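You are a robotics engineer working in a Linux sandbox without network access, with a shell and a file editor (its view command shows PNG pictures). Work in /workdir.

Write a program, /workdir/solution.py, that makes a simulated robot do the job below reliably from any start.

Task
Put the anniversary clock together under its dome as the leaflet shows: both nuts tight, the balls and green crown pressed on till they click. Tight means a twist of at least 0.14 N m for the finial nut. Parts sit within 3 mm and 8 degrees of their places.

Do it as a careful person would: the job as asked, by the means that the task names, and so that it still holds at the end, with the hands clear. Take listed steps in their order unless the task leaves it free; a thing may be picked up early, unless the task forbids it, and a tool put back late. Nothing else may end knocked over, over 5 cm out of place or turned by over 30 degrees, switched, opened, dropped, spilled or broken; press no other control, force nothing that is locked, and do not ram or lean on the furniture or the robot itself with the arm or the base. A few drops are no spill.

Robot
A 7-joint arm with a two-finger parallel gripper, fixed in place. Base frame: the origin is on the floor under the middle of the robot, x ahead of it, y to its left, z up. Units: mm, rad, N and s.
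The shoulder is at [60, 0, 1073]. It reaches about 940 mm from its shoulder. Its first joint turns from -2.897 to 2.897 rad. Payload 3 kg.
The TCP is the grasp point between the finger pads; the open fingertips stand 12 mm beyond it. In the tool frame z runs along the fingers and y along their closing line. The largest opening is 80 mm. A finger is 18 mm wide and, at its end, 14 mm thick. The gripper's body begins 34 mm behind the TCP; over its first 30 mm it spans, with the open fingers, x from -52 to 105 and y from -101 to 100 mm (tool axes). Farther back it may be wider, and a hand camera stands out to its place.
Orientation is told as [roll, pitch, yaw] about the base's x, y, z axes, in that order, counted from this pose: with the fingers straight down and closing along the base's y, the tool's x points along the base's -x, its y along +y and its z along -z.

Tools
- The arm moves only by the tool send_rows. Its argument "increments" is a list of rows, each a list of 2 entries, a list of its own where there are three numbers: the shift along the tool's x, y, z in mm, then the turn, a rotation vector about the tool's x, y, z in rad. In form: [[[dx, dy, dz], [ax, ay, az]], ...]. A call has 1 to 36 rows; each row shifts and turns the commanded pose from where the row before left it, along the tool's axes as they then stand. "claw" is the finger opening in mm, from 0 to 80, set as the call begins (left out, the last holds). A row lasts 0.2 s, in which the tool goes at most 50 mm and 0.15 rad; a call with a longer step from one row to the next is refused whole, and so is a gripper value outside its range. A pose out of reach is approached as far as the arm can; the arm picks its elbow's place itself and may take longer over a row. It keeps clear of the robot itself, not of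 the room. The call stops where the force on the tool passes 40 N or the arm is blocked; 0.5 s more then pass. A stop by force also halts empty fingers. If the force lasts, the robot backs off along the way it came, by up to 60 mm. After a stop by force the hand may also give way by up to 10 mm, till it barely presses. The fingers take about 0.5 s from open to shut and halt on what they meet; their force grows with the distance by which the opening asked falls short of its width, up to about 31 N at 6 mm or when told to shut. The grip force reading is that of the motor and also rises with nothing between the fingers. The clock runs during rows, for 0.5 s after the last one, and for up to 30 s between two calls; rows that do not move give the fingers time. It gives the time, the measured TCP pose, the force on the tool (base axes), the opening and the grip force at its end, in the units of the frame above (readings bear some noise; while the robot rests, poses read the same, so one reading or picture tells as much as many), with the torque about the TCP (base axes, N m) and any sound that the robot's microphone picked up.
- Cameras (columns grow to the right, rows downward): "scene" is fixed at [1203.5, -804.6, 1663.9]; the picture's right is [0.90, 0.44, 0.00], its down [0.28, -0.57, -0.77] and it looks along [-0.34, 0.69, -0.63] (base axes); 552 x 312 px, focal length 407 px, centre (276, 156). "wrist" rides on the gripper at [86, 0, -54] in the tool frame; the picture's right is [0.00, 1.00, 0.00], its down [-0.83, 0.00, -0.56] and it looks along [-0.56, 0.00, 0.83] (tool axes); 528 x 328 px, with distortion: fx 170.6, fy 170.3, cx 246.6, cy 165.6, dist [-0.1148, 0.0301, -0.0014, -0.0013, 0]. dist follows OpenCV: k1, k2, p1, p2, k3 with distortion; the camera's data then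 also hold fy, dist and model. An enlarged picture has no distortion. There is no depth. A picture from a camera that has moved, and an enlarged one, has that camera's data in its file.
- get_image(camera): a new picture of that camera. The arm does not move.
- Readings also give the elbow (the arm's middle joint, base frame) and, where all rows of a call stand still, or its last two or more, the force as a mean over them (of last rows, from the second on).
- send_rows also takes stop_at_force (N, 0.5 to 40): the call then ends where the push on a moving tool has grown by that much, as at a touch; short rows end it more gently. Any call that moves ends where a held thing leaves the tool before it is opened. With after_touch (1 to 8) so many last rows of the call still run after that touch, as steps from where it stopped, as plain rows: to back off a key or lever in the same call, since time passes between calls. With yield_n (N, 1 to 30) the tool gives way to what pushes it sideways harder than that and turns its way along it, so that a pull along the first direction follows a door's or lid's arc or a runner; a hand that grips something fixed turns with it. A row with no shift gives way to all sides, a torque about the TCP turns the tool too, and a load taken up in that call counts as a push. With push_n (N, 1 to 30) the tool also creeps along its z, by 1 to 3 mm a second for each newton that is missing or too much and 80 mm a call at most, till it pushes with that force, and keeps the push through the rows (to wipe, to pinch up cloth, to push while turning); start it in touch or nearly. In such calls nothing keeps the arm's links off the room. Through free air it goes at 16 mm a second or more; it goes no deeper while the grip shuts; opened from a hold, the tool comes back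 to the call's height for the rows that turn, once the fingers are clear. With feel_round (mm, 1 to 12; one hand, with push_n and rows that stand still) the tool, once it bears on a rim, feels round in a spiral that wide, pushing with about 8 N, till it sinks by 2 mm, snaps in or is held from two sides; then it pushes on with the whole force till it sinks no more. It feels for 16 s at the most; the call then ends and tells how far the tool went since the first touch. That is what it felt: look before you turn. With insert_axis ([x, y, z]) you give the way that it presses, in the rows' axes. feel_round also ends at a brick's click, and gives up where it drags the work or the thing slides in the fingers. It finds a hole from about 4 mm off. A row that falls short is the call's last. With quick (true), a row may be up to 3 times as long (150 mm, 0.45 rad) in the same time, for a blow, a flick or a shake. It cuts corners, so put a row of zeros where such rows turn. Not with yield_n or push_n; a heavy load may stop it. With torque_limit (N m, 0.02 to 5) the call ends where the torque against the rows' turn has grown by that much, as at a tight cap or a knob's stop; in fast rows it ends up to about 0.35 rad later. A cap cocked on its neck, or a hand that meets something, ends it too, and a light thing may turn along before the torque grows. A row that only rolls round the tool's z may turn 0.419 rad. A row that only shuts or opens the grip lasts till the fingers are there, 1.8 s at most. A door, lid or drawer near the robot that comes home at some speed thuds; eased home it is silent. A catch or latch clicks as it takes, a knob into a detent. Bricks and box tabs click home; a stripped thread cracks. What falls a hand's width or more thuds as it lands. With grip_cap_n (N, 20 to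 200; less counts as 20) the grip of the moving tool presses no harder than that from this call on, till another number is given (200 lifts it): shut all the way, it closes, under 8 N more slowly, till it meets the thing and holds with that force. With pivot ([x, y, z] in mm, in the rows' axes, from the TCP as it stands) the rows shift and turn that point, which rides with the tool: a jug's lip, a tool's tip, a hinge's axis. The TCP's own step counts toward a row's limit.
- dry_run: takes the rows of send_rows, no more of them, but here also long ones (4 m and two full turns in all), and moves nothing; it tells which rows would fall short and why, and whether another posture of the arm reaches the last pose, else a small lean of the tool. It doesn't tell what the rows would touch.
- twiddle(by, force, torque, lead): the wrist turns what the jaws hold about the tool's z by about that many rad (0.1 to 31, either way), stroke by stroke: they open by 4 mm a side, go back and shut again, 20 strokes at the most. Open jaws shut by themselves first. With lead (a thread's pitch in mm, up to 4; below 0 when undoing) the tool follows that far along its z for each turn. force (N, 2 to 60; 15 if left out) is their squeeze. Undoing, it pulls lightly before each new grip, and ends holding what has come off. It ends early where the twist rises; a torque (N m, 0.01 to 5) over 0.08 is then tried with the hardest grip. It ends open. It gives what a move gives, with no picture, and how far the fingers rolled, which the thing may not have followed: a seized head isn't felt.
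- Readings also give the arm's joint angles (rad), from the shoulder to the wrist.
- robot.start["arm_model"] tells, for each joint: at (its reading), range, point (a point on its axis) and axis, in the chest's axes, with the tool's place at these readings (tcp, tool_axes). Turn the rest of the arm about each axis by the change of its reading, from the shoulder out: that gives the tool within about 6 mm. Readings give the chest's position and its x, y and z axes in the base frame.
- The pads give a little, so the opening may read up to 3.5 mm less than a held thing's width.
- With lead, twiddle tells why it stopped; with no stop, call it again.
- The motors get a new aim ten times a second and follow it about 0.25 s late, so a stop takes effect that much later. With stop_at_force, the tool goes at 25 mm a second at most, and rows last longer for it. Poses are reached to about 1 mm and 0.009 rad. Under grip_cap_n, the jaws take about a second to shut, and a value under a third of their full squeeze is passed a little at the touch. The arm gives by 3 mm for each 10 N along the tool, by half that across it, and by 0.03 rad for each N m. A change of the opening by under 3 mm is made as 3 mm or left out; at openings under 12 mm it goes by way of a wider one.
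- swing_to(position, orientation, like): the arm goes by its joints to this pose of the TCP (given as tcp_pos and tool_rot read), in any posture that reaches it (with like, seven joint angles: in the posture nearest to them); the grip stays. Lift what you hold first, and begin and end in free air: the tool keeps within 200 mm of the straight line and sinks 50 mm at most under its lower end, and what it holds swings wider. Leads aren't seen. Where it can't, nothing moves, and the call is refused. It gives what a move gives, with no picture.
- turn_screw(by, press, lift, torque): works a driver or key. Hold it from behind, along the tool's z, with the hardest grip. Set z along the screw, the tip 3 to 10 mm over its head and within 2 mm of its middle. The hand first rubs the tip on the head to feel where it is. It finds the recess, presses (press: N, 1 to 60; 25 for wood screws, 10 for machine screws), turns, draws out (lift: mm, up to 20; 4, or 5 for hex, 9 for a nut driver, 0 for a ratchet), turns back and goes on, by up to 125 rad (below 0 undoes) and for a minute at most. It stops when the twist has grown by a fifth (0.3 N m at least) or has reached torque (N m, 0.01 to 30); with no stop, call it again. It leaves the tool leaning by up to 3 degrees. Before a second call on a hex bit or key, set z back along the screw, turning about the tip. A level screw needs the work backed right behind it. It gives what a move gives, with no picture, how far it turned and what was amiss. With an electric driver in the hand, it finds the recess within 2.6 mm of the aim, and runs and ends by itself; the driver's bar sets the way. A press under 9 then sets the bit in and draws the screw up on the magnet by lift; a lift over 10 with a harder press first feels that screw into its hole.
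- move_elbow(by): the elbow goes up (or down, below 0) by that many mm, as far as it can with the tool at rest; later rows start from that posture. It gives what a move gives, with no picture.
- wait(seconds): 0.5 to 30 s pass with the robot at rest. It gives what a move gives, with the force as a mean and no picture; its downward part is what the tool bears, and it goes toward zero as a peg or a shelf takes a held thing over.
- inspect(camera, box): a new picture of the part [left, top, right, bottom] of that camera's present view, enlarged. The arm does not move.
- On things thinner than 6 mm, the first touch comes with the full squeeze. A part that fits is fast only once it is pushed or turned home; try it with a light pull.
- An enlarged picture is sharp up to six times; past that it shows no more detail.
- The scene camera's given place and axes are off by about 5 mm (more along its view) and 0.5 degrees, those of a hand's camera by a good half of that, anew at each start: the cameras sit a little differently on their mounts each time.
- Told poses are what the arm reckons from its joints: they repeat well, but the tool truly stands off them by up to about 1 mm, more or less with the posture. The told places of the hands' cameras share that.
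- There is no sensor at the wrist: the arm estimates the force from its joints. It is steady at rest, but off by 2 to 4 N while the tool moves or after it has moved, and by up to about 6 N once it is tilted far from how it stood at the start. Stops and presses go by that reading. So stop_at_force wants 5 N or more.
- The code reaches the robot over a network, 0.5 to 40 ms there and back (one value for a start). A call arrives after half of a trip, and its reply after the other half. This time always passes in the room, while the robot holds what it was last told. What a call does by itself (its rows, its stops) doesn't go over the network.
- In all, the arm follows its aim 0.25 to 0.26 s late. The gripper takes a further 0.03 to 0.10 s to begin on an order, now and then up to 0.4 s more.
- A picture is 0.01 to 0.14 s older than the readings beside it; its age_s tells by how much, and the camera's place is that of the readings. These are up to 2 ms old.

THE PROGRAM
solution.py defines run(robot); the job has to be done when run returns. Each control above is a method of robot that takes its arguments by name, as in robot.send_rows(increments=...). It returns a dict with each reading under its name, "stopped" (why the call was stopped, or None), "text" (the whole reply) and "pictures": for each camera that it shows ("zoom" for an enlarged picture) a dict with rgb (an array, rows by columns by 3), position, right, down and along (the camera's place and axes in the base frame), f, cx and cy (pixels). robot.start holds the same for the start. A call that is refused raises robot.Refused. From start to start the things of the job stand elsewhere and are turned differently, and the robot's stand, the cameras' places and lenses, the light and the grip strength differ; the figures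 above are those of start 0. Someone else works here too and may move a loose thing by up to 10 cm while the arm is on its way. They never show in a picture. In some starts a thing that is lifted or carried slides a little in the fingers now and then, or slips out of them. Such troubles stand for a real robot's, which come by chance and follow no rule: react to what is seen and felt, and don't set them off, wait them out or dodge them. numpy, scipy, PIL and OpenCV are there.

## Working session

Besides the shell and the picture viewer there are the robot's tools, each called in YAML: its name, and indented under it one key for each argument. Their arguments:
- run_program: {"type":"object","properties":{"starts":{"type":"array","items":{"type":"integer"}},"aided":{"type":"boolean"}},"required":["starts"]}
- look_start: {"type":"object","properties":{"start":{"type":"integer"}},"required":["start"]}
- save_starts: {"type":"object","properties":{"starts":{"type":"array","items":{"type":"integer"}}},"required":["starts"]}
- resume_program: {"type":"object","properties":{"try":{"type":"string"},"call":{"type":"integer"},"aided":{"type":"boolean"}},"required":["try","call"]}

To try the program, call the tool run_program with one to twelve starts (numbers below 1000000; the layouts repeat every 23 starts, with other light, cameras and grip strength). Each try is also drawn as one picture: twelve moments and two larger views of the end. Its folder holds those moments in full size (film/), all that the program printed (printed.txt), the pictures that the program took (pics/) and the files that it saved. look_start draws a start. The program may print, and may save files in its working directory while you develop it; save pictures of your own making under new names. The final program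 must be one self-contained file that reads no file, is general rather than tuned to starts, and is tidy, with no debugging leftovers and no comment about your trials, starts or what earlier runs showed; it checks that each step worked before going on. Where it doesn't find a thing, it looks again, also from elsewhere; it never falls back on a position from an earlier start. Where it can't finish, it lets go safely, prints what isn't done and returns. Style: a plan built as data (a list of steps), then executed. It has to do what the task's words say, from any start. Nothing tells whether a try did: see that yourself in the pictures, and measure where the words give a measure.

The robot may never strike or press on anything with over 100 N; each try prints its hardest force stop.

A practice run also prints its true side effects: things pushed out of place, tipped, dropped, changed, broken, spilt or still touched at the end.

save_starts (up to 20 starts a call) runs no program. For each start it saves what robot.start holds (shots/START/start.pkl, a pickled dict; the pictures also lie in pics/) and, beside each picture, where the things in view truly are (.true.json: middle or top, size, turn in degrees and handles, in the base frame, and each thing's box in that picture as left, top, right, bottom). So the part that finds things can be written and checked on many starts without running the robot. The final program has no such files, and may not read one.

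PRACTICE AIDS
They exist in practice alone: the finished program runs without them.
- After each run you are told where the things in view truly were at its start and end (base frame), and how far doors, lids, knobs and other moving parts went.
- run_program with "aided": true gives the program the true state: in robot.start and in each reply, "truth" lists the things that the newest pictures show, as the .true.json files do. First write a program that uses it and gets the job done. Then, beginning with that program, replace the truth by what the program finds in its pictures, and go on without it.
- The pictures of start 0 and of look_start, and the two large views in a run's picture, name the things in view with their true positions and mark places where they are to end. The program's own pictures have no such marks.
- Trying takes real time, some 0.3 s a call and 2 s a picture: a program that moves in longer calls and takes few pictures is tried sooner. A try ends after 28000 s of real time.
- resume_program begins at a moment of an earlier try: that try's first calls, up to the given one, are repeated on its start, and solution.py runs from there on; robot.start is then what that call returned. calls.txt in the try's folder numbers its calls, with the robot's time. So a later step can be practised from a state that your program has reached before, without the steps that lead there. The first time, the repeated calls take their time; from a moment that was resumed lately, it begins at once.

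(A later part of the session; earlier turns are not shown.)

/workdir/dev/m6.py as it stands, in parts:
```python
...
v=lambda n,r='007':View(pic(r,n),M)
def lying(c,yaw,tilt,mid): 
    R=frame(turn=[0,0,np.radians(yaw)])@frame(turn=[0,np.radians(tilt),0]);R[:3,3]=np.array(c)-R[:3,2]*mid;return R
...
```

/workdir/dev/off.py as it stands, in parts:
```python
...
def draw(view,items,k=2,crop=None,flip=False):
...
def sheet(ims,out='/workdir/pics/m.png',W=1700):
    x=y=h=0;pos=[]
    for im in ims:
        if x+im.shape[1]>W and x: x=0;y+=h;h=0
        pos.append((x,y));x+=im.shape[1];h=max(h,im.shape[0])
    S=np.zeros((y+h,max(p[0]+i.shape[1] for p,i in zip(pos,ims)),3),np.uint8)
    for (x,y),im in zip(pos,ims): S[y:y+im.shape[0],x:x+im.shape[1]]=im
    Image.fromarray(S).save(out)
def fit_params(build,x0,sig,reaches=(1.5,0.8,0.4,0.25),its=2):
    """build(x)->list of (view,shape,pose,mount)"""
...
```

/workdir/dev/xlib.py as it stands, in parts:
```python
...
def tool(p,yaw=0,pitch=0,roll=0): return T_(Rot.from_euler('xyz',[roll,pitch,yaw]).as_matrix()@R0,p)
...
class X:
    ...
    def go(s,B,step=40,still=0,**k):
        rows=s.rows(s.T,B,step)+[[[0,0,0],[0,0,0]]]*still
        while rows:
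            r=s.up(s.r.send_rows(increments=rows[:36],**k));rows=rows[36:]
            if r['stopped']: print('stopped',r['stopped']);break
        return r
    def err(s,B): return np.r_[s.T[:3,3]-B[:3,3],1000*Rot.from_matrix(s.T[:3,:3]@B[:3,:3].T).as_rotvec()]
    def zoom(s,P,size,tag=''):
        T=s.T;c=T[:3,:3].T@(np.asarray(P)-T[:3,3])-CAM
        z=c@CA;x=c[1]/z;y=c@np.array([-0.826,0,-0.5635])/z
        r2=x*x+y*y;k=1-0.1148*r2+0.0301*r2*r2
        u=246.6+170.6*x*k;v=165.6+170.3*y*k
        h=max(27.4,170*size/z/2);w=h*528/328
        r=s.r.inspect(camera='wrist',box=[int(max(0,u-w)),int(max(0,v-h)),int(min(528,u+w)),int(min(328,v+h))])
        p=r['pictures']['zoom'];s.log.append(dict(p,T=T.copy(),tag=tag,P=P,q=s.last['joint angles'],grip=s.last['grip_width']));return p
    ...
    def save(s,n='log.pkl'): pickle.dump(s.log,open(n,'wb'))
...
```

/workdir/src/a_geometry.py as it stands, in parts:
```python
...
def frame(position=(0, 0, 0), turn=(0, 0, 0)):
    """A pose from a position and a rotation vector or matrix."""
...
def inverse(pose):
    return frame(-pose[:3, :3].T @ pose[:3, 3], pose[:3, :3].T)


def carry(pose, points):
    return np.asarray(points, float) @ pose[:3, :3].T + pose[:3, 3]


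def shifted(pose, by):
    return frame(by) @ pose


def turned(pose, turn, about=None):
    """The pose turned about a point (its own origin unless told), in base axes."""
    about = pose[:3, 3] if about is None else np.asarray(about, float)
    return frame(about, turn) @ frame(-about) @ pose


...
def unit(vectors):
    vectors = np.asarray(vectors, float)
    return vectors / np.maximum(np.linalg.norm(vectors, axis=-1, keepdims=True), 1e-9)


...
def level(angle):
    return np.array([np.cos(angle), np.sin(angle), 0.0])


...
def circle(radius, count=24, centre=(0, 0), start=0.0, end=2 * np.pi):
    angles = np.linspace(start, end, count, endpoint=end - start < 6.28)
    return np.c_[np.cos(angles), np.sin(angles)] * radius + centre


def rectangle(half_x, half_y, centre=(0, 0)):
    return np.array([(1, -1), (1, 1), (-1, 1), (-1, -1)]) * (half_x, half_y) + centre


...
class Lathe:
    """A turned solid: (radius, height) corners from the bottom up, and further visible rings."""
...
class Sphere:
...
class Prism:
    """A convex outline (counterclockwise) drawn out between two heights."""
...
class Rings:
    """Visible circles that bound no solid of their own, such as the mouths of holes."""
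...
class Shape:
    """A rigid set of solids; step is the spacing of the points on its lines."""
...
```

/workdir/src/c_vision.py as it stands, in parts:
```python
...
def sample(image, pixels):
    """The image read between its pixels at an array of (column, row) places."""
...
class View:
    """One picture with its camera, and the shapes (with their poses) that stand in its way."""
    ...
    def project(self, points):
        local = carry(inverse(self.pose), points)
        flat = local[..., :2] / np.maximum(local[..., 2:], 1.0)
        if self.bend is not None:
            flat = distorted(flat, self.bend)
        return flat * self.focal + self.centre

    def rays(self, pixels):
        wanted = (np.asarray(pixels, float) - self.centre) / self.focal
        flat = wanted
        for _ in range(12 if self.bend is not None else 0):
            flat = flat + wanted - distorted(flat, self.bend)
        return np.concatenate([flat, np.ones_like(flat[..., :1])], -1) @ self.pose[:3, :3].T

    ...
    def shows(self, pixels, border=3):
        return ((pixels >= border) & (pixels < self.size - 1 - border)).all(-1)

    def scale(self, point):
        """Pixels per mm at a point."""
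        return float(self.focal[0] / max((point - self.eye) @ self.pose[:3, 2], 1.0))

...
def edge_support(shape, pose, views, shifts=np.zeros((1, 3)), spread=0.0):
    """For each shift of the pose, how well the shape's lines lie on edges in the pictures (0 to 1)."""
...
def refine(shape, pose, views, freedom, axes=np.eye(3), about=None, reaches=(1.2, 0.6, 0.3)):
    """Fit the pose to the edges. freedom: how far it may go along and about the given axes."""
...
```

View /workdir/pics/m.png

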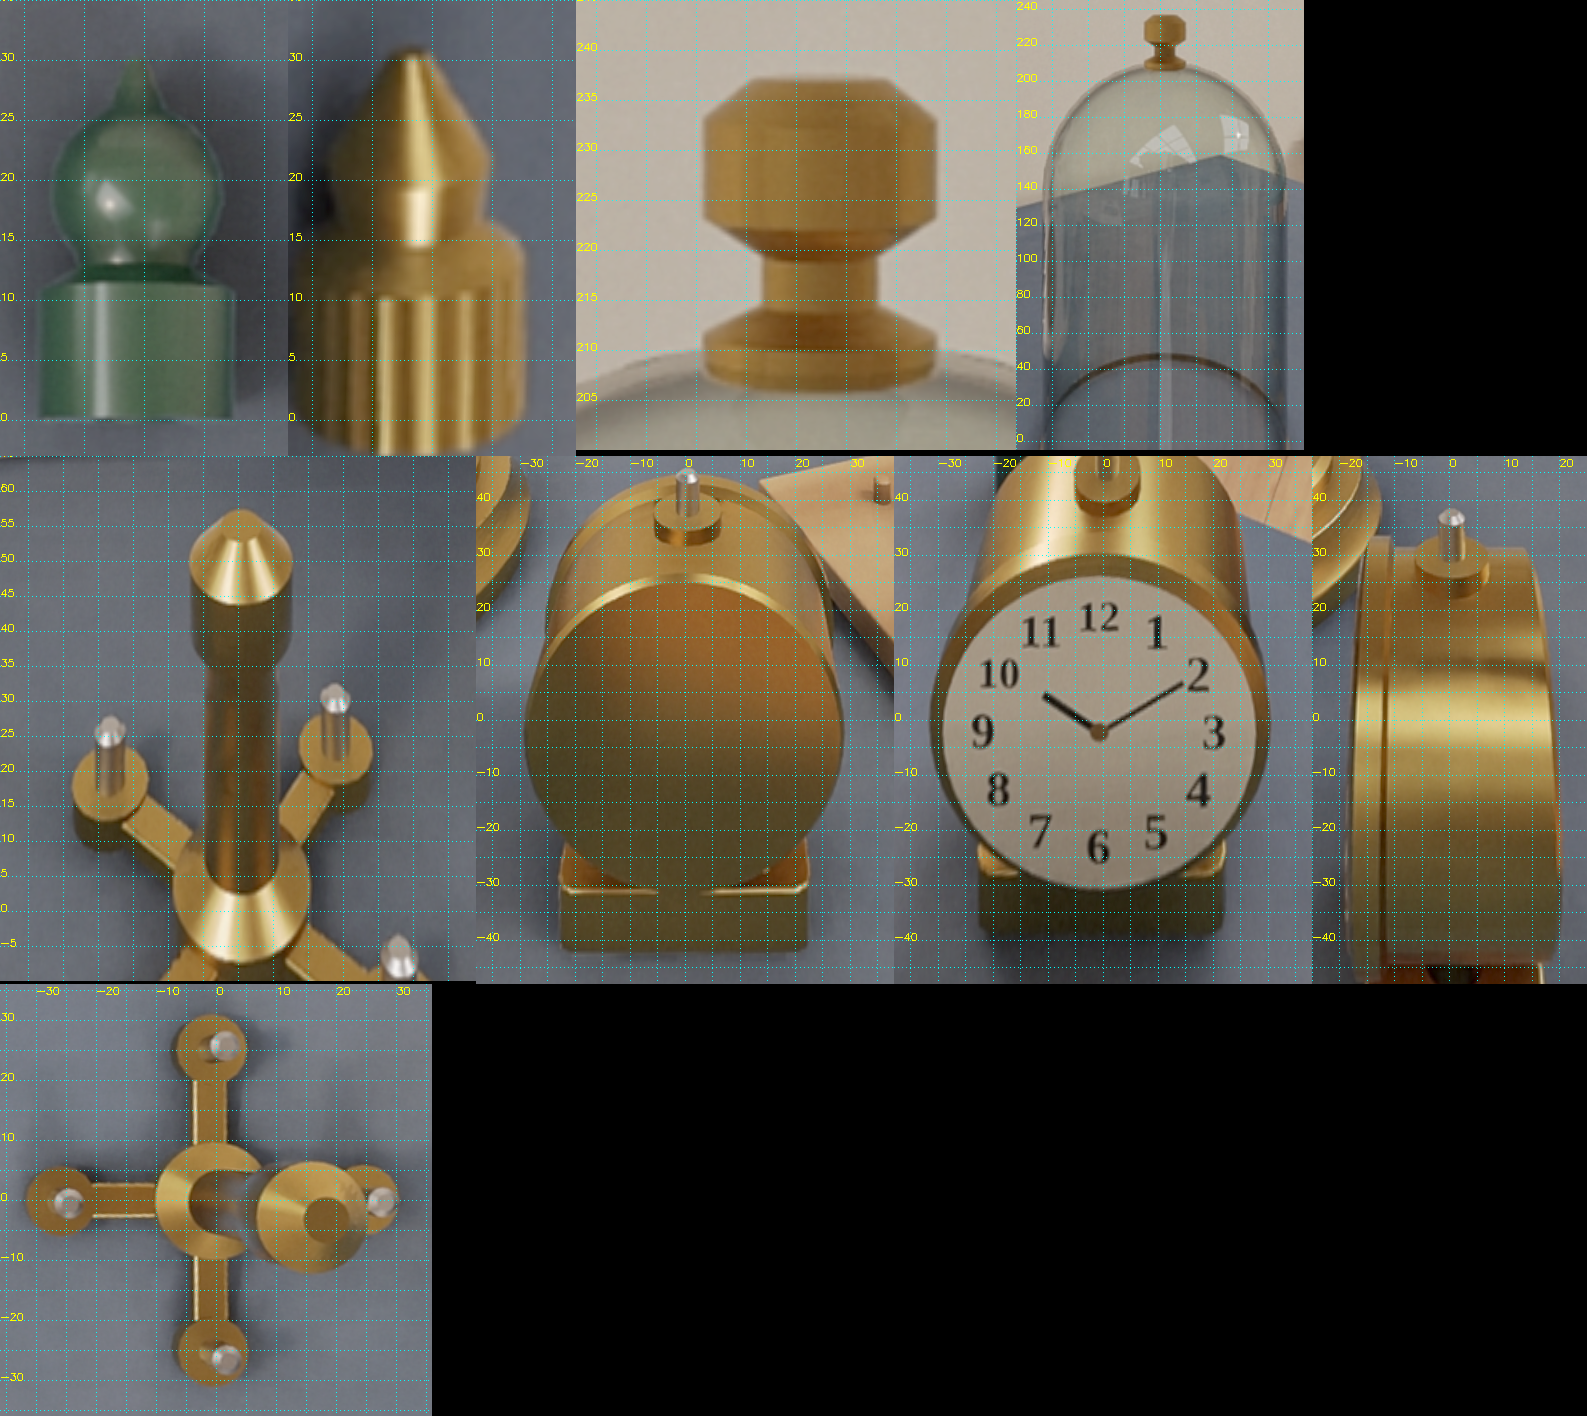

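```bash
cd /workdir/dev && cat > m7.py <<'E'
from m6 import *
out=[]
def job(name,mk,p,S,views,pose,reaches=(1.2,.7,.4,.3),k=1.5):
    vs=[v(*n) if isinstance(n,tuple) else v(n) for n in views]
    p=dict(p,dx=0,dy=0,dz=0,da=0,db=0,dc=0)
    S=dict(dict(dx=1,dy=1,dz=0.05,da=0,db=0,dc=0),**S,**{'*':1.5})
    def build(p):
        T=shifted(turned(pose,[p['da'],p['db'],p['dc']]),[p['dx'],p['dy'],p['dz']]);return [(w,mk(p),T,M) for w in vs]
    print(name);p=fit_params(build,p,S,reaches)
    for w,sh,T,m in build(p)[:2]: out.append(draw(w,[(sh,T)],k,10,True))
def pend(p):
    s=[Lathe([(p['hr'],0),(p['hr'],p['hz']),(p['sr'],p['hz2']),(p['sr'],p['k0']-2),(p['kr'],p['k0']),(p['kr'],p['k1']),(p['tr'],p['top'])],smooth=(0,3))]
    for a in range(4):
        at=frame(level(a*np.pi/2)*p['R'],[0,0,a*np.pi/2])
        s+=[Lathe([(p['dr'],0),(p['dr'],p['dh'])],at),Lathe([(p['pr'],p['dh']),(p['pr'],p['pz']-1),(p['pr']-1,p['pz'])],at,smooth=(0,)),Prism(rectangle(7,p['aw'],(-11,0)),0.5,p['ah'],at)]
    return Shape(s,step=.7)
job('pend',pend,dict(hr=10,hz=5,hz2=9,sr=5.2,k0=42,kr=7.2,k1=50,tr=3,top=55,R=26,dr=5.8,dh=5,pr=2.2,pz=13,aw=3,ah=4),dict(dc=.03),[27,32,13,14],frame([297.5,643,740],[0,0,np.radians(52)]))
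job('foot',lambda p:Shape([Lathe([(p['r'],0),(p['r'],p['h'])])],[Rings([(p['c'],p['h']),(p['b'],p['h']-p['ch'])])],.5),dict(r=10.5,h=12,c=5.2,b=3.3,ch=2),{},[44,17,22],frame([141,525,740]))
job('pillar',lambda p:Shape([Lathe([(p['r'],0),(p['r'],p['h'])])],[Rings([(p['c'],p['h'])])],.7),dict(r=7.5,h=62,c=5),{},[45,13],frame([138,609,740]))
job('nut',lambda p:Shape([Lathe([(p['r'],0),(p['r'],p['h']),(p['n'],p['nz']),(p['b'],p['bz']),(p['t'],p['top'])])],[Rings([(p['c'],0)])],.5),dict(r=9.5,h=13,n=5,nz=16,b=6.3,bz=21,t=1,top=30,c=4),dict(dc=.05),[14,15,(5,'008'),(19,'008')],lying([423,630,749.5],-176,90,15))
job('nut',lambda p:Shape([Lathe([(p['r'],0),(p['r'],p['h']),(p['n'],p['nz']),(p['b'],p['bz']),(p['t'],p['top'])])],[Rings([(p['c'],0)])],.5),dict(r=9.5,h=13,n=5,nz=16,b=6.3,bz=21,t=1,top=30,c=4),dict(dc=.05),[68,(20,'008')],lying([526,496,749.5],-15,90,15))
job('crown',lambda p:Shape([Lathe([(p['r'],0),(p['r'],p['h']),(5,13)],smooth=(2,)),Sphere(p['s'],frame([0,0,p['sz']])),Lathe([(2,25),(.4,p['top'])],smooth=(0,1))],[Rings([(p['c'],0)])],.5),dict(r=8,h=11.3,s=7,sz=18.5,top=30.5,c=3.8),dict(dc=.05,dz=.5),[39,33,28],lying([211,684,748],128,97,15.5))
def mov(p):
    F=frame([0,0,p['cz']],[np.pi/2,0,0])
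    return Shape([Lathe([(p['r']-1,p['y0']),(p['r'],p['y0']+1),(p['r'],p['y1']),(p['rb'],p['y1']+.1),(p['rb'],p['y2']),(p['rd'],p['y3'])],F),Prism(rectangle(p['fx'],p['fy']),0,p['fz']),
      Lathe([(p['cr'],68),(p['cr'],p['c1'])],smooth=(0,)),Lathe([(2.2,p['c1']),(2.2,p['top']-1),(1.2,p['top'])],smooth=(0,))],step=1)
job('mov',mov,dict(cz=40,r=29,y0=-15,y1=11,rb=31,y2=14,rd=28.5,y3=16,fx=22,fy=14,fz=11,cr=6,c1=71.5,top=79),dict(dc=.03),[57,52,61],Tm,k=1.3)
def plat(p):
    o=np.r_[circle(p['w'],13,(p['l']-p['w'],0),-np.pi/2,np.pi/2),circle(p['w'],13,(p['w']-p['l'],0),np.pi/2,1.5*np.pi)]
    return Shape([Prism(o,0,p['t'])]+[Lathe([(p['pr'],p['t']),(p['pr'],p['pz']-1),(p['pr']-1,p['pz'])],frame([s*p['pd'],0,0]),smooth=(0,)) for s in(-1,1)],[Rings([(p['c'],p['t'])],frame([s*p['d'],0,0])) for s in(-1,1)],1)
Tp=frame([499,412,744],[0,0,np.radians(152)])@frame(turn=[0,np.radians(4),0])
job('plat',plat,dict(w=17,l=60,t=4,pr=2.5,pz=13,pd=11,c=5,d=47),dict(dc=.03,da=.05,db=.05,dz=1),[66,67,7,(20,'008')],Tp,(2,1,.5,.3),k=1.2)
sheet(out)
E
python3 m7.py
```

```text
pend
rms 0.14539930958445937 hr=9.881(0.03) hz=4.329(0.08) hz2=8.356(0.09) sr=5.374(0.04) k0=42.23(0.09) kr=7.486(0.03) k1=49.85(0.06) tr=2.994(0.06) top=55.07(0.08) R=25.56(0.03) dr=5.698(0.02) dh=3.995(0.08) pr=2.258(0.02) pz=12.39(0.06) aw=2.919(0.03) ah=3.398(0.06) dx=0.6041(0.02) dy=-0.1019(0.02) dz=-0.07794(0.03) dc=-0.0006968(0.0008)
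foot
rms 0.14268893276025293 r=10.16(0.02) h=11.69(0.08) c=5.297(0.03) b=3.3(2) ch=2(2) dx=-0.1282(0.03) dy=-0.957(0.05) dz=0.01518(0.05)
pillar
rms 0.08935191877731888 r=7.636(0.02) h=62.5(0.08) c=5.52(0.08) dx=0.5624(0.02) dy=-0.6008(0.1) dz=0.001948(0.05)
nutTraceback (most recent call last):
  File "/workdir/dev/m7.py", line 20, in <module>
    job('nut',lambda p:Shape([Lathe([(p['r'],0),(p['r'],p['h']),(p['n'],p['nz']),(p['b'],p['bz']),(p['t'],p['top'])])],[Rings([(p['c'],0)])],.5),dict(r=9.5,h=13,n=5,nz=16,b=6.3,bz=21,t=1,top=30,c=4),dict(dc=.05),[14,15,(5,'008'),(19,'008')],lying([423,630,749.5],-176,90,15))
    ~~~^^^^^^^^^^^^^^^^^^^^^^^^^^^^^^^^^^^^^^^^^^^^^^^^^^^^^^^^^^^^^^^^^^^^^^^^^^^^^^^^^^^^^^^^^^^^^^^^^^^^^^^^^^^^^^^^^^^^^^^^^^^^^^^^^^^^^^^^^^^^^^^^^^^^^^^^^^^^^^^^^^^^^^^^^^^^^^^^^^^^^^^^^^^^^^^^^^^^^^^^^^^^^^^^^^^^^^^^^^^^^^^^^^^^^^^^^^^^^^^^^^^^^^^^^^^^^^^^^^^^^^^^^^^^
  File "/workdir/dev/m7.py", line 9, in job
    print(name);p=fit_params(build,p,S,reaches)
                  ~~~~~~~~~~^^^^^^^^^^^^^^^^^^^
  File "/workdir/dev/off.py", line 42, in fit_params
    o,t=v.edge_offsets(px,n,max(1,reach*sc));obs.append((px+n*o[:,None],t/(1+(o/sc/max(.6*reach,.6/sc))**2)**2,p,n))
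        ~~~~~~~~~~~~~~^^^^^^^^^^^^^^^^^^^^^^
  File "<string>", line 99, in edge_offsets
  File "<string>", line 99, in <genexpr>
  File "<string>", line 12, in sample
cv2.error: OpenCV(4.12.0) /io/opencv/modules/imgproc/src/imgwarp.cpp:1703: error: (-215:Assertion failed) !_map1.empty() in function 'remap'
```

View /workdir/pics/m.png

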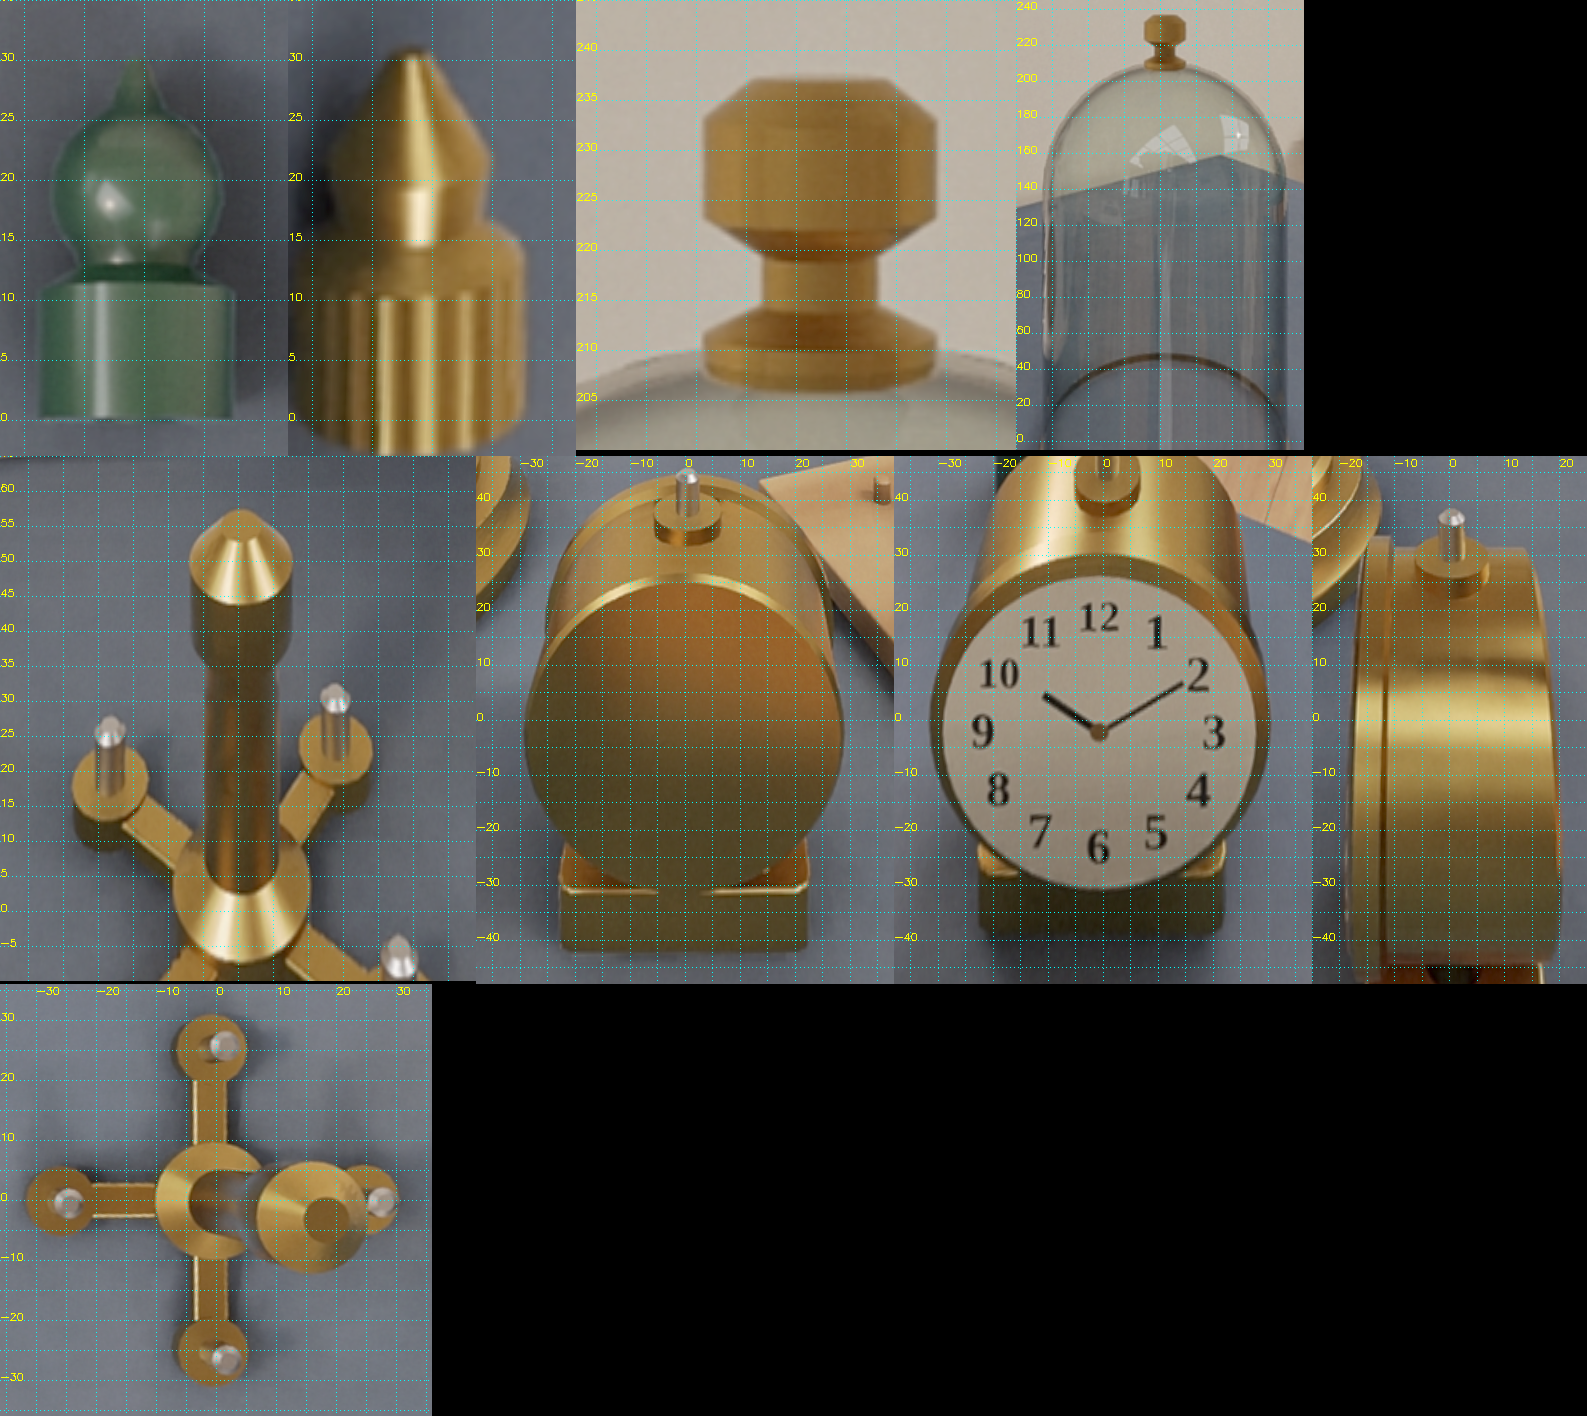

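```bash
cd /workdir/dev && sed -i "s/^    p=dict(p,dx=0/    vs=[w for w in vs if len(w.outline(mk(p),pose)[0])>40]\n    p=dict(p,dx=0/; s/^job('pend'/0 and job('pend'/; s/^job('foot'/0 and job('foot'/; s/^job('pillar'/0 and job('pillar'/" m7.py && python3 m7.py
```

```text
nut
rms 0.1236099212871081 r=8.275(0.03) h=12.01(0.09) n=5.212(0.08) nz=16(0.1) b=5.522(0.07) bz=20.83(0.09) t=0.1634(0.09) top=29.99(0.1) c=4(2) dx=-0.8919(0.08) dy=-1.355(0.1) dz=-0.007573(0.05) dc=-0.002722(0.005)
nut
rms 0.1058364770493525 r=8.883(0.07) h=13.3(0.1) n=4.963(0.4) nz=15.65(0.3) b=6.77(0.1) bz=20.37(0.2) t=0.5191(0.4) top=30.04(0.6) c=4.366(0.08) dx=0.1582(0.1) dy=-0.04083(0.09) dz=0.0004049(0.05) dc=-0.02003(0.007)
crown
rms 0.11092560102124865 r=8.247(0.04) h=10.61(0.06) s=6.864(0.06) sz=18.18(0.1) top=29.56(0.5) c=3.834(0.07) dx=-0.02439(0.03) dy=0.2504(0.04) dz=0.2162(0.07) dc=0.01652(0.003)
mov
rms 0.11346016845440422 cz=39.77(0.06) r=29.05(0.02) y0=-15.46(0.05) y1=11.72(0.05) rb=31.08(0.03) y2=14.13(0.06) rd=28.78(0.04) y3=15.91(0.05) fx=22.59(0.05) fy=13.68(0.06) fz=10.69(0.09) cr=6.761(0.05) c1=71.74(0.08) top=79.61(0.09) dx=0.5562(0.02) dy=-0.3617(0.04) dz=0.01172(0.05) dc=-0.007994(0.0008)
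plat
rms 0.10613833740778793 w=16.61(0.02) l=59.18(0.05) t=-0.0347(0.05) pr=2.509(0.04) pz=9.657(0.09) pd=12.33(0.06) c=3.491(0.04) d=46.98(0.09) dx=1.814(0.08) dy=-0.3819(0.02) dz=0.2689(0.08) da=-0.0196(0.001) db=0.01259(0.001) dc=-0.00421(0.0006)
```

View /workdir/pics/m.png

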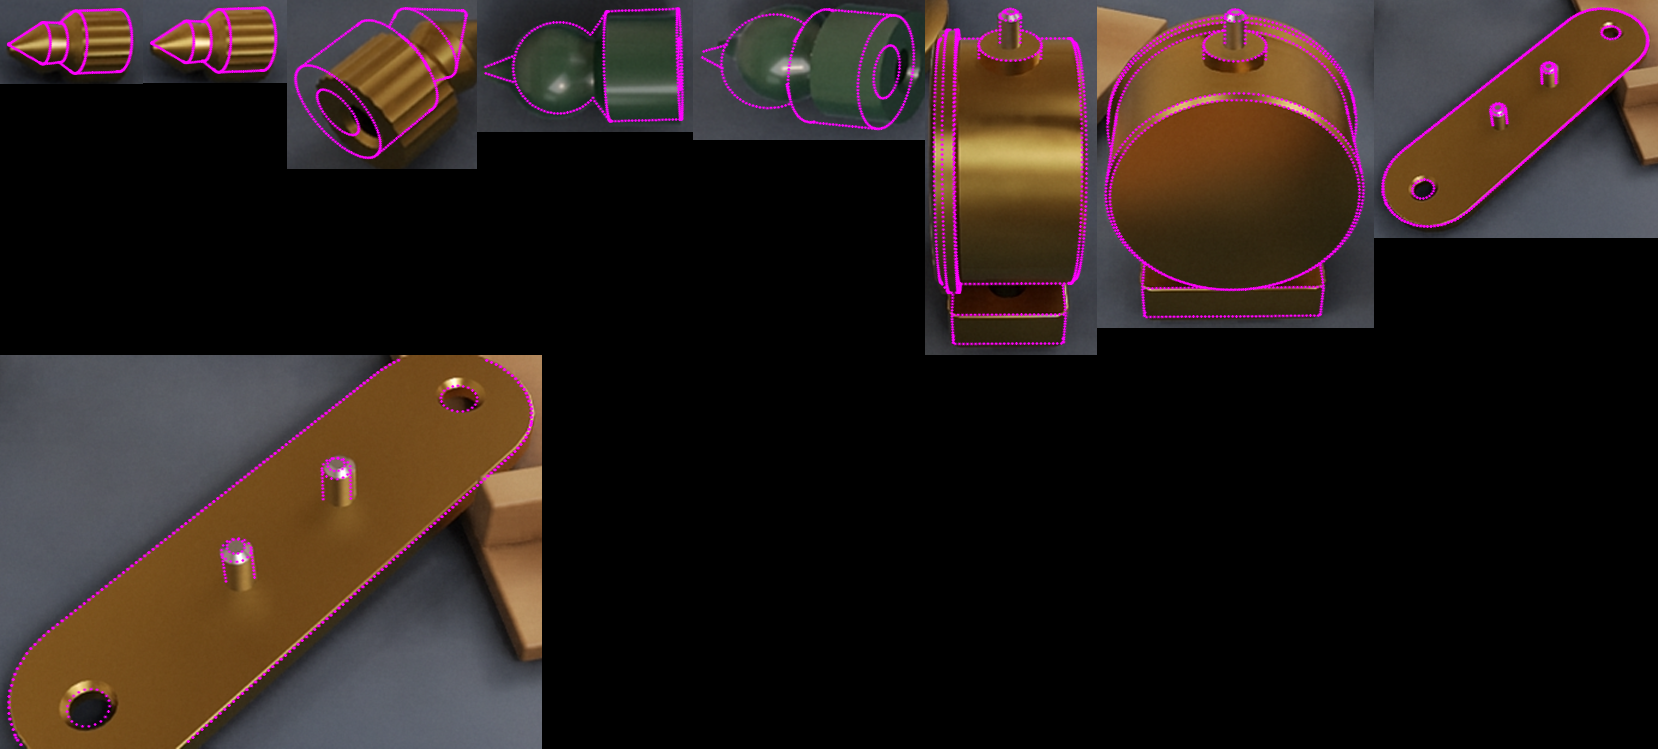

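```bash
cd /workdir/dev && cat > m8.py <<'E'
from m6 import *
foot=Shape([Lathe([(10.2,0),(10.2,12)])],[Rings([(5.3,12)])],.5)
nut=Shape([Lathe([(9.2,0),(9.2,13),(5,16),(6.4,20.6),(.8,30)])],[Rings([(4.3,0)])],.5)
crown=Shape([Lathe([(8.2,0),(8.2,11),(5,13)],smooth=(2,)),Sphere(6.9,frame([0,0,18.3])),Lathe([(2,25),(.4,30)],smooth=(0,1))],[Rings([(3.8,0)])],.5)
sh=np.array([(a,b,0) for a in np.arange(-6,6.1,.4) for b in np.arange(-6,6.1,.4)])
for name,S,T in (('foot',foot,frame([141,525,740])),('nut',nut,lying([526,496,749.5],-15,90,15)),('crown',crown,lying([211,684,748],128,97,15.5))):
  for r in ('007','008'):
    for f in sorted(glob.glob(f'/workdir/runs/{r}*/pics/*zoom.json')):
        n=int(os.path.basename(f)[:3]);w=v(n,r)
        if w.size[0]!=528 or w.scale(T[:3,3])<1.7 or not w.shows(w.project(carry(T,S.middle)),12*w.scale(T[:3,3])): continue
        sc=edge_support(S,T,[w],sh,.3);U=refine(S,shifted(T,sh[sc.argmax()]),[w],[2,2,.01,1e-4,1e-4,1e-4])
        l=carry(inverse(w.pose),T[:3,3]);d=w.pose[:3,:3].T@(U-T)[:3,3]
        print(name,r,n,'sup %.2f'%sc.max(),'shift',(U-T)[:2,3],'dir',l[:2]/l[2],'dist %d'%np.linalg.norm(l),'eye',w.eye.round())
E
python3 m8.py
```

```text
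foot 007 17 sup 0.85 shift [ 4.94 -2.32] dir [ 0.5  -0.05] dist 352 eye [296. 278. 938.]
foot 007 44 sup 0.85 shift [-0.13 -1.23] dir [-0.04 -0.08] dist 219 eye [131. 400. 920.]
foot 008 36 sup 0.88 shift [ 5.12 -1.07] dir [0.27 0.32] dist 315 eye [340. 449. 973.]
nut 007 66 sup 0.71 shift [-1.73 -4.97] dir [0.33 0.14] dist 248 eye [367. 375. 908.]
nut 007 68 sup 0.75 shift [-1.75 -5.1 ] dir [0.33 0.14] dist 248 eye [366. 375. 908.]
nut 008 21 sup 0.73 shift [-4.85 -1.03] dir [-0.19  0.22] dist 410 eye [148. 430. 928.]
crown 007 13 sup 0.27 shift [ 3.9  -6.43] dir [0.18 0.19] dist 443 eye [296. 278. 938.]
crown 007 28 sup 0.79 shift [ 3.62 -2.74] dir [0.28 0.05] dist 273 eye [294. 477. 927.]
crown 007 33 sup 0.62 shift [ 2.65 -1.32] dir [ 0.35 -0.17] dist 221 eye [252. 602. 958.]
crown 007 39 sup 0.63 shift [-0.43 -0.28] dir [-0.08  0.03] dist 227 eye [187. 669. 975.]
crown 008 31 sup 0.79 shift [ 3.62 -5.66] dir [0.14 0.21] dist 399 eye [316. 328. 929.]
```

```bash
cd /workdir/dev && cat > e4.py <<'E'
def run(robot):
    x=X(robot)
    def shots(boxes):
        x.log.append(dict(robot.get_image(camera='wrist')['pictures']['wrist'],T=x.T.copy(),tag='raw'))
        for b in boxes:
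            x.log.append(dict(robot.inspect(camera='wrist',box=b)['pictures']['zoom'],T=x.T.copy(),tag='zoom',box=b))
    x.go(tool([330,560,1050],1.57,0),still=2)
    shots([[0,0,528,328],[100,60,400,246],[120,130,230,198],[280,130,390,198],[200,200,290,256],[200,20,290,76],[20,100,150,180],[380,100,510,180]])
    for p,yaw,pitch,roll in (([330,640,1040],1.57,0.2,0),([330,560,1050],1.57,-0.4,0),([200,620,1040],0.9,-0.1,0),([330,620,1040],0.3,0,0),([330,600,1060],1.57,-0.1,0.35),([400,600,1060],2.2,-0.1,0),([330,600,1060],1.57,-0.1,-0.35),([300,560,960],1.57,-0.2,0)):
        x.go(tool(p,yaw,pitch,roll),still=2);print(x.err(tool(p,yaw,pitch,roll)),x.last['joint angles'])
        shots([[110,70,260,163],[240,70,390,163],[110,150,260,243],[240,150,390,243]])
    x.save()
E
cat xlib.py e4.py > ../solution.py
```

```text
(no output)
```

run_program:
  starts: [1]
  aided: true

```text
start 1: the program ran to its end; ended at 20 s after 58 calls; force stops 0; side effects: none; picture: runs/009_start1/film.png
truly, at the start (base frame, mm): clock base middle [300.0, 490.0, 801.0], turned 0.0 degrees; pendulum middle [298.0, 643.0, 769.0], turned 52.0 degrees; pillar foot middle [128.0, 571.0, 746.0], turned -110.0 degrees; clock pillar middle [273.0, 285.0, 771.0], turned 61.0 degrees; pillar foot middle [141.0, 525.0, 746.0], turned 33.0 degrees; clock pillar middle [138.0, 609.0, 771.0], turned 91.0 degrees; clock platform middle [499.0, 412.0, 751.0], turned 152.0 degrees; clock movement middle [213.0, 340.0, 781.0], turned -156.0 degrees; glass dome middle [555.0, 614.0, 860.0], turned 78.0 degrees; pendulum ball middle [-9.0, 636.0, 749.0], turned -115.0 degrees; pendulum ball middle [94.0, 396.0, 760.0], turned 114.0 degrees; pendulum ball middle [124.0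, 300.0, 749.0], turned -108.0 degrees; pendulum ball middle [39.0, 509.0, 749.0], turned -28.0 degrees; finial nut middle [423.0, 630.0, 749.0], turned -176.0 degrees; finial nut middle [526.0, 496.0, 749.0], turned -15.0 degrees; clock crown middle [211.0, 684.0, 748.0], turned 128.0 degrees
truly, at the end (base frame, mm): clock base middle [300.0, 490.0, 801.0], turned 0.0 degrees; pendulum middle [298.0, 643.0, 769.0], turned 52.0 degrees; pillar foot middle [128.0, 571.0, 746.0], turned -110.0 degrees; clock pillar middle [273.0, 285.0, 771.0], turned 61.0 degrees; pillar foot middle [141.0, 525.0, 746.0], turned 33.0 degrees; clock pillar middle [138.0, 609.0, 771.0], turned 91.0 degrees; clock platform middle [499.0, 412.0, 751.0], turned 152.0 degrees; clock movement middle [213.0, 340.0, 781.0], turned -156.0 degrees; glass dome middle [555.0, 614.0, 860.0], turned 78.0 degrees; pendulum ball middle [-9.0, 636.0, 749.0], turned -115.0 degrees; pendulum ball middle [94.0, 396.0, 760.0], turned 114.0 degrees; pendulum ball middle [124.0, 300.0, 749.0], turned -108.0 degrees; pendulum ball middle [39.0, 509.0, 749.0], turned -28.0 degrees; finial nut middle [423.0, 630.0, 749.0], turned -176.0 degrees; finial nut middle [526.0, 496.0, 749.0], turned -15.0 degrees; clock crown middle [211.0, 684.0, 748.0], turned 128.0 degrees
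[-0.1   0.2   0.    4.   -2.94  4.59] [1.072, 0.637, 0.18, 1.204, -0.178, 1.494, -0.318]
[ 0.5  -0.3   0.2  -0.   -0.92 -4.39] [0.827, 0.099, 0.278, 2.122, 0.272, 0.579, -0.67]
[-0.8  -0.7   0.2  -2.8  -0.32  4.8 ] [1.155, 0.248, 0.22, 1.854, -0.12, 0.962, 0.525]
[ 0.1   0.3  -0.2   3.46 -1.03 -3.  ] [1.073, 0.421, 0.103, 1.574, -0.045, 1.147, 0.89]
[ 0.5  -1.    0.4  -1.    2.99 -0.7 ] [0.754, 0.421, 0.36, 1.56, 0.222, 1.272, -0.571]
[-0.3   0.9  -0.4  -0.81 -0.59  2.  ] [0.738, 0.452, 0.367, 1.517, -0.072, 1.159, -1.108]
[ 0.2  -0.2   0.3   0.01  4.98 -2.5 ] [0.986, 0.246, 0.237, 1.847, -0.452, 0.888, -0.08]
[ 0.4  -0.1  -0.1  -1.   -6.86  1.61] [0.813, 0.255, 0.347, 2.117, -0.016, 0.6, -0.417]
```

```bash
cd /workdir/dev && cat > m9.py <<'E'
from off import *
L=pickle.load(open(glob.glob('../runs/009*/log.pkl')[0],'rb'))
raw=View(L[0])
for d in L[1:9]:
    z=View(d);u,w=np.meshgrid(np.arange(528.),np.arange(328.));px=raw.project(z.eye+100*z.rays(np.stack([u,w],-1)))
    a=cv2.cvtColor(sample(raw.rgb,px),cv2.COLOR_RGB2GRAY).astype(np.float32);k=z.focal[0]/170
    b=cv2.GaussianBlur(cv2.cvtColor(z.rgb,cv2.COLOR_RGB2GRAY).astype(np.float32),(0,0),k*.6)
    W=np.eye(2,3,dtype=np.float32)
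    try:
        cc,W=cv2.findTransformECC(a,b,W,cv2.MOTION_AFFINE,(3,200,1e-6),None,5)
        print(d['box'],d['f'],d['cx'],d['cy'],'cc %.3f'%cc,'scale',W[0,0].round(4),W[1,1].round(4),'centre shift (raw px)',(W@[264,164,1]-[264,164])/k)
    except cv2.error: print('fail')
E
python3 m9.py
```

```text
[0, 0, 528, 328] 154.9 249.7 165.0 cc 0.995 scale 0.9995 0.999 centre shift (raw px) [ 0.24 -0.07]
[100, 60, 400, 246] 269.6 256.1 186.0 cc 0.995 scale 0.9995 0.9988 centre shift (raw px) [0.13 0.09]
[120, 130, 230, 198] 762.9 602.3 170.7 cc 0.984 scale 1.0023 0.9969 centre shift (raw px) [0.36 0.15]
[280, 130, 390, 198] 734.8 -144.9 170.5 cc 0.991 scale 0.9957 0.9916 centre shift (raw px) [-0.1   0.29]
[200, 200, 290, 256] 935.8 272.4 -190.4 cc 0.983 scale 1.0016 1.0008 centre shift (raw px) [0.1  0.14]
[200, 20, 290, 76] 852.8 271.3 790.3 cc 0.972 scale 1.0021 1.0023 centre shift (raw px) [ 0.09 -0.12]
[20, 100, 150, 180] 591.9 875.0 260.8 cc 0.980 scale 1.0001 1.0063 centre shift (raw px) [ 0.   -0.21]
[380, 100, 510, 180] 620.0 -521.7 267.0 cc 0.942 scale 0.9992 0.9951 centre shift (raw px) [-0.15  0.3 ]
```

```bash
cd /workdir/dev && cat > m10.py <<'E'
from off import *
from scipy.optimize import least_squares
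L=[d for d in pickle.load(open(glob.glob('../runs/009*/log.pkl')[0],'rb')) if d['tag']=='zoom' and d['f']>400]
V=[View(d) for d in L];sift=cv2.SIFT_create(1500)
K=[sift.detectAndCompute(cv2.cvtColor(v.rgb,cv2.COLOR_RGB2GRAY),None) for v in V]
pairs=[];bf=cv2.BFMatcher()
for i in range(len(V)):
  for j in range(i):
    if np.linalg.norm(V[i].eye-V[j].eye)<20 or K[i][1] is None or K[j][1] is None or min(len(K[i][1]),len(K[j][1]))<10: continue
    m=[a for a,b in bf.knnMatch(K[i][1],K[j][1],k=2) if a.distance<.7*b.distance]
    if len(m)<15: continue
    a=np.array([K[i][0][x.queryIdx].pt for x in m]);b=np.array([K[j][0][x.trainIdx].pt for x in m])
    H,ok=cv2.findHomography(a,b,cv2.RANSAC,1.2)
    if H is None or ok.sum()<15: continue
    ok=ok[:,0]>0;a=a[ok]-.25;b=b[ok]-.25
    fa=(a-V[i].centre)/V[i].focal;fb=(b-V[j].centre)/V[j].focal
    ra=np.c_[fa,np.ones(len(a))]@V[i].told[:3,:3].T;rb=np.c_[fb,np.ones(len(a))]@V[j].told[:3,:3].T
    n=unit(np.cross(ra,rb));dd=np.abs(n@(V[i].eye-V[j].eye))
    if np.median(dd)<14: pairs.append((i,j,fa[:40],fb[:40]))
print(len(pairs))
def tri(x):
    M=frame(x[:3],x[3:6]);out=[]
    for i,j,fa,fb in pairs:
        R=[]
        for v,f in((V[i],fa),(V[j],fb)):
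            T=v.told@M;g=f/(1+x[6]);g=g*(1+x[9]*(g**2).sum(1))[:,None]+x[7:9];g=g*[1,1+x[13]];R.append((T[:3,3],unit(np.c_[g,np.ones(len(g))]@T[:3,:3].T)))
        out.append(R)
    return out
def res(x):
    n=np.array([np.sin(x[10])*np.sin(x[11]),-np.sin(x[10])*np.cos(x[11]),np.cos(x[10])]);r=[]
    for (ea,ra),(eb,rb) in tri(x):
        pa=ea+ra*((x[12]-(ea-[300,800,860])@n)/(ra@n))[:,None];pb=eb+rb*((x[12]-(eb-[300,800,860])@n)/(rb@n))[:,None]
        r.append((pa-pb).ravel())
    return np.concatenate(r)
x0=np.array([4,-2.5,.8,.004,-.003,0,0,0,0,0,.8,0,0,0])
for free in ([0,1,2,3,4,5],[0,1,2,3,4,5,6],[0,1,2,3,4,5,6,7,8],[0,1,2,3,4,5,6,7,8,9,13]):
    free=free+[10,11,12]
    def f(y): x=x0.copy();x[free]=y;return res(x)
    s=least_squares(f,x0[free],loss='soft_l1',f_scale=.3,x_scale='jac');x=x0.copy();x[free]=s.x
    print('med',np.median(abs(s.fun)).round(3),'rms',np.sqrt(np.mean(np.clip(s.fun,-2,2)**2)).round(3),' '.join('%.4f'%a for a in x))
E
time python3 m10.py
```

```text
141
med 0.255 rms 0.626 3.1770 -3.2931 -4.9523 -0.0010 0.0003 -0.0016 0.0000 0.0000 0.0000 0.0000 1.0033 0.0808 -5.4717 0.0000
med 0.282 rms 0.696 3.6512 -3.9281 -14.1401 -0.0040 -0.0009 -0.0015 0.0264 0.0000 0.0000 0.0000 0.9955 0.0753 -5.4496 0.0000
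med 0.291 rms 0.737 3.8376 -3.3350 -13.8184 -0.0132 0.0014 -0.0017 0.0276 -0.0029 -0.0110 0.0000 0.9874 0.0751 -5.4377 0.0000
med 0.33 rms 0.767 3.9349 -3.4892 -22.6965 -0.0176 0.0026 -0.0024 0.0462 -0.0046 -0.0139 -0.0249 0.9850 0.0765 -5.4860 -0.0038
real	0m10.532s
user	0m16.488s
sys	0m0.397s
```

```bash
cd /workdir/dev && cat >> m10.py <<'E'
print('filtered')
x0[[0,1,2,3,4,5,10,11,12]]=[3.177,-3.29,-4.95,-.001,.0003,-.0016,1.0033,.0808,-5.47]
r=np.abs(res(x0)).reshape(-1,3).max(1);k=0;new=[]
for i,j,fa,fb in pairs:
    ok=r[k:k+len(fa)]<2.5;k+=len(fa)
    if ok.mean()>.8: new.append((i,j,fa[ok],fb[ok]))
pairs=new;print(len(pairs))
for free in ([0,1,2,3,4,5],[0,1,2,3,4,5,6],[0,1,2,3,4,5,6,7,8],[0,1,2,3,4,5,6,7,8,9,13]):
    free=free+[10,11,12]
    def f(y): x=x0.copy();x[free]=y;return res(x)
    s=least_squares(f,x0[free],loss='cauchy',f_scale=.3,x_scale='jac');x=x0.copy();x[free]=s.x
    print('med',np.median(abs(s.fun)).round(3),'rms',np.sqrt(np.mean(np.clip(s.fun,-2,2)**2)).round(3),' '.join('%.4f'%a for a in x))
E
python3 m10.py | tail -6
```

```text
filtered
129
med 0.107 rms 0.204 3.5468 -2.0754 -5.5361 0.0029 -0.0007 -0.0015 0.0000 0.0000 0.0000 0.0000 1.0474 0.0850 -4.7560 0.0000
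med 0.107 rms 0.204 3.5625 -2.0926 -5.8389 0.0029 -0.0007 -0.0015 0.0009 0.0000 0.0000 0.0000 1.0472 0.0848 -4.7569 0.0000
med 0.107 rms 0.203 3.6510 -2.1153 -5.7143 0.0031 -0.0005 -0.0015 0.0005 -0.0004 0.0004 0.0000 1.0473 0.0847 -4.7562 0.0000
med 0.106 rms 0.203 3.5901 -2.0890 -6.0890 0.0030 -0.0003 -0.0016 0.0012 -0.0005 0.0002 -0.0011 1.0471 0.0848 -4.7681 -0.0003
```

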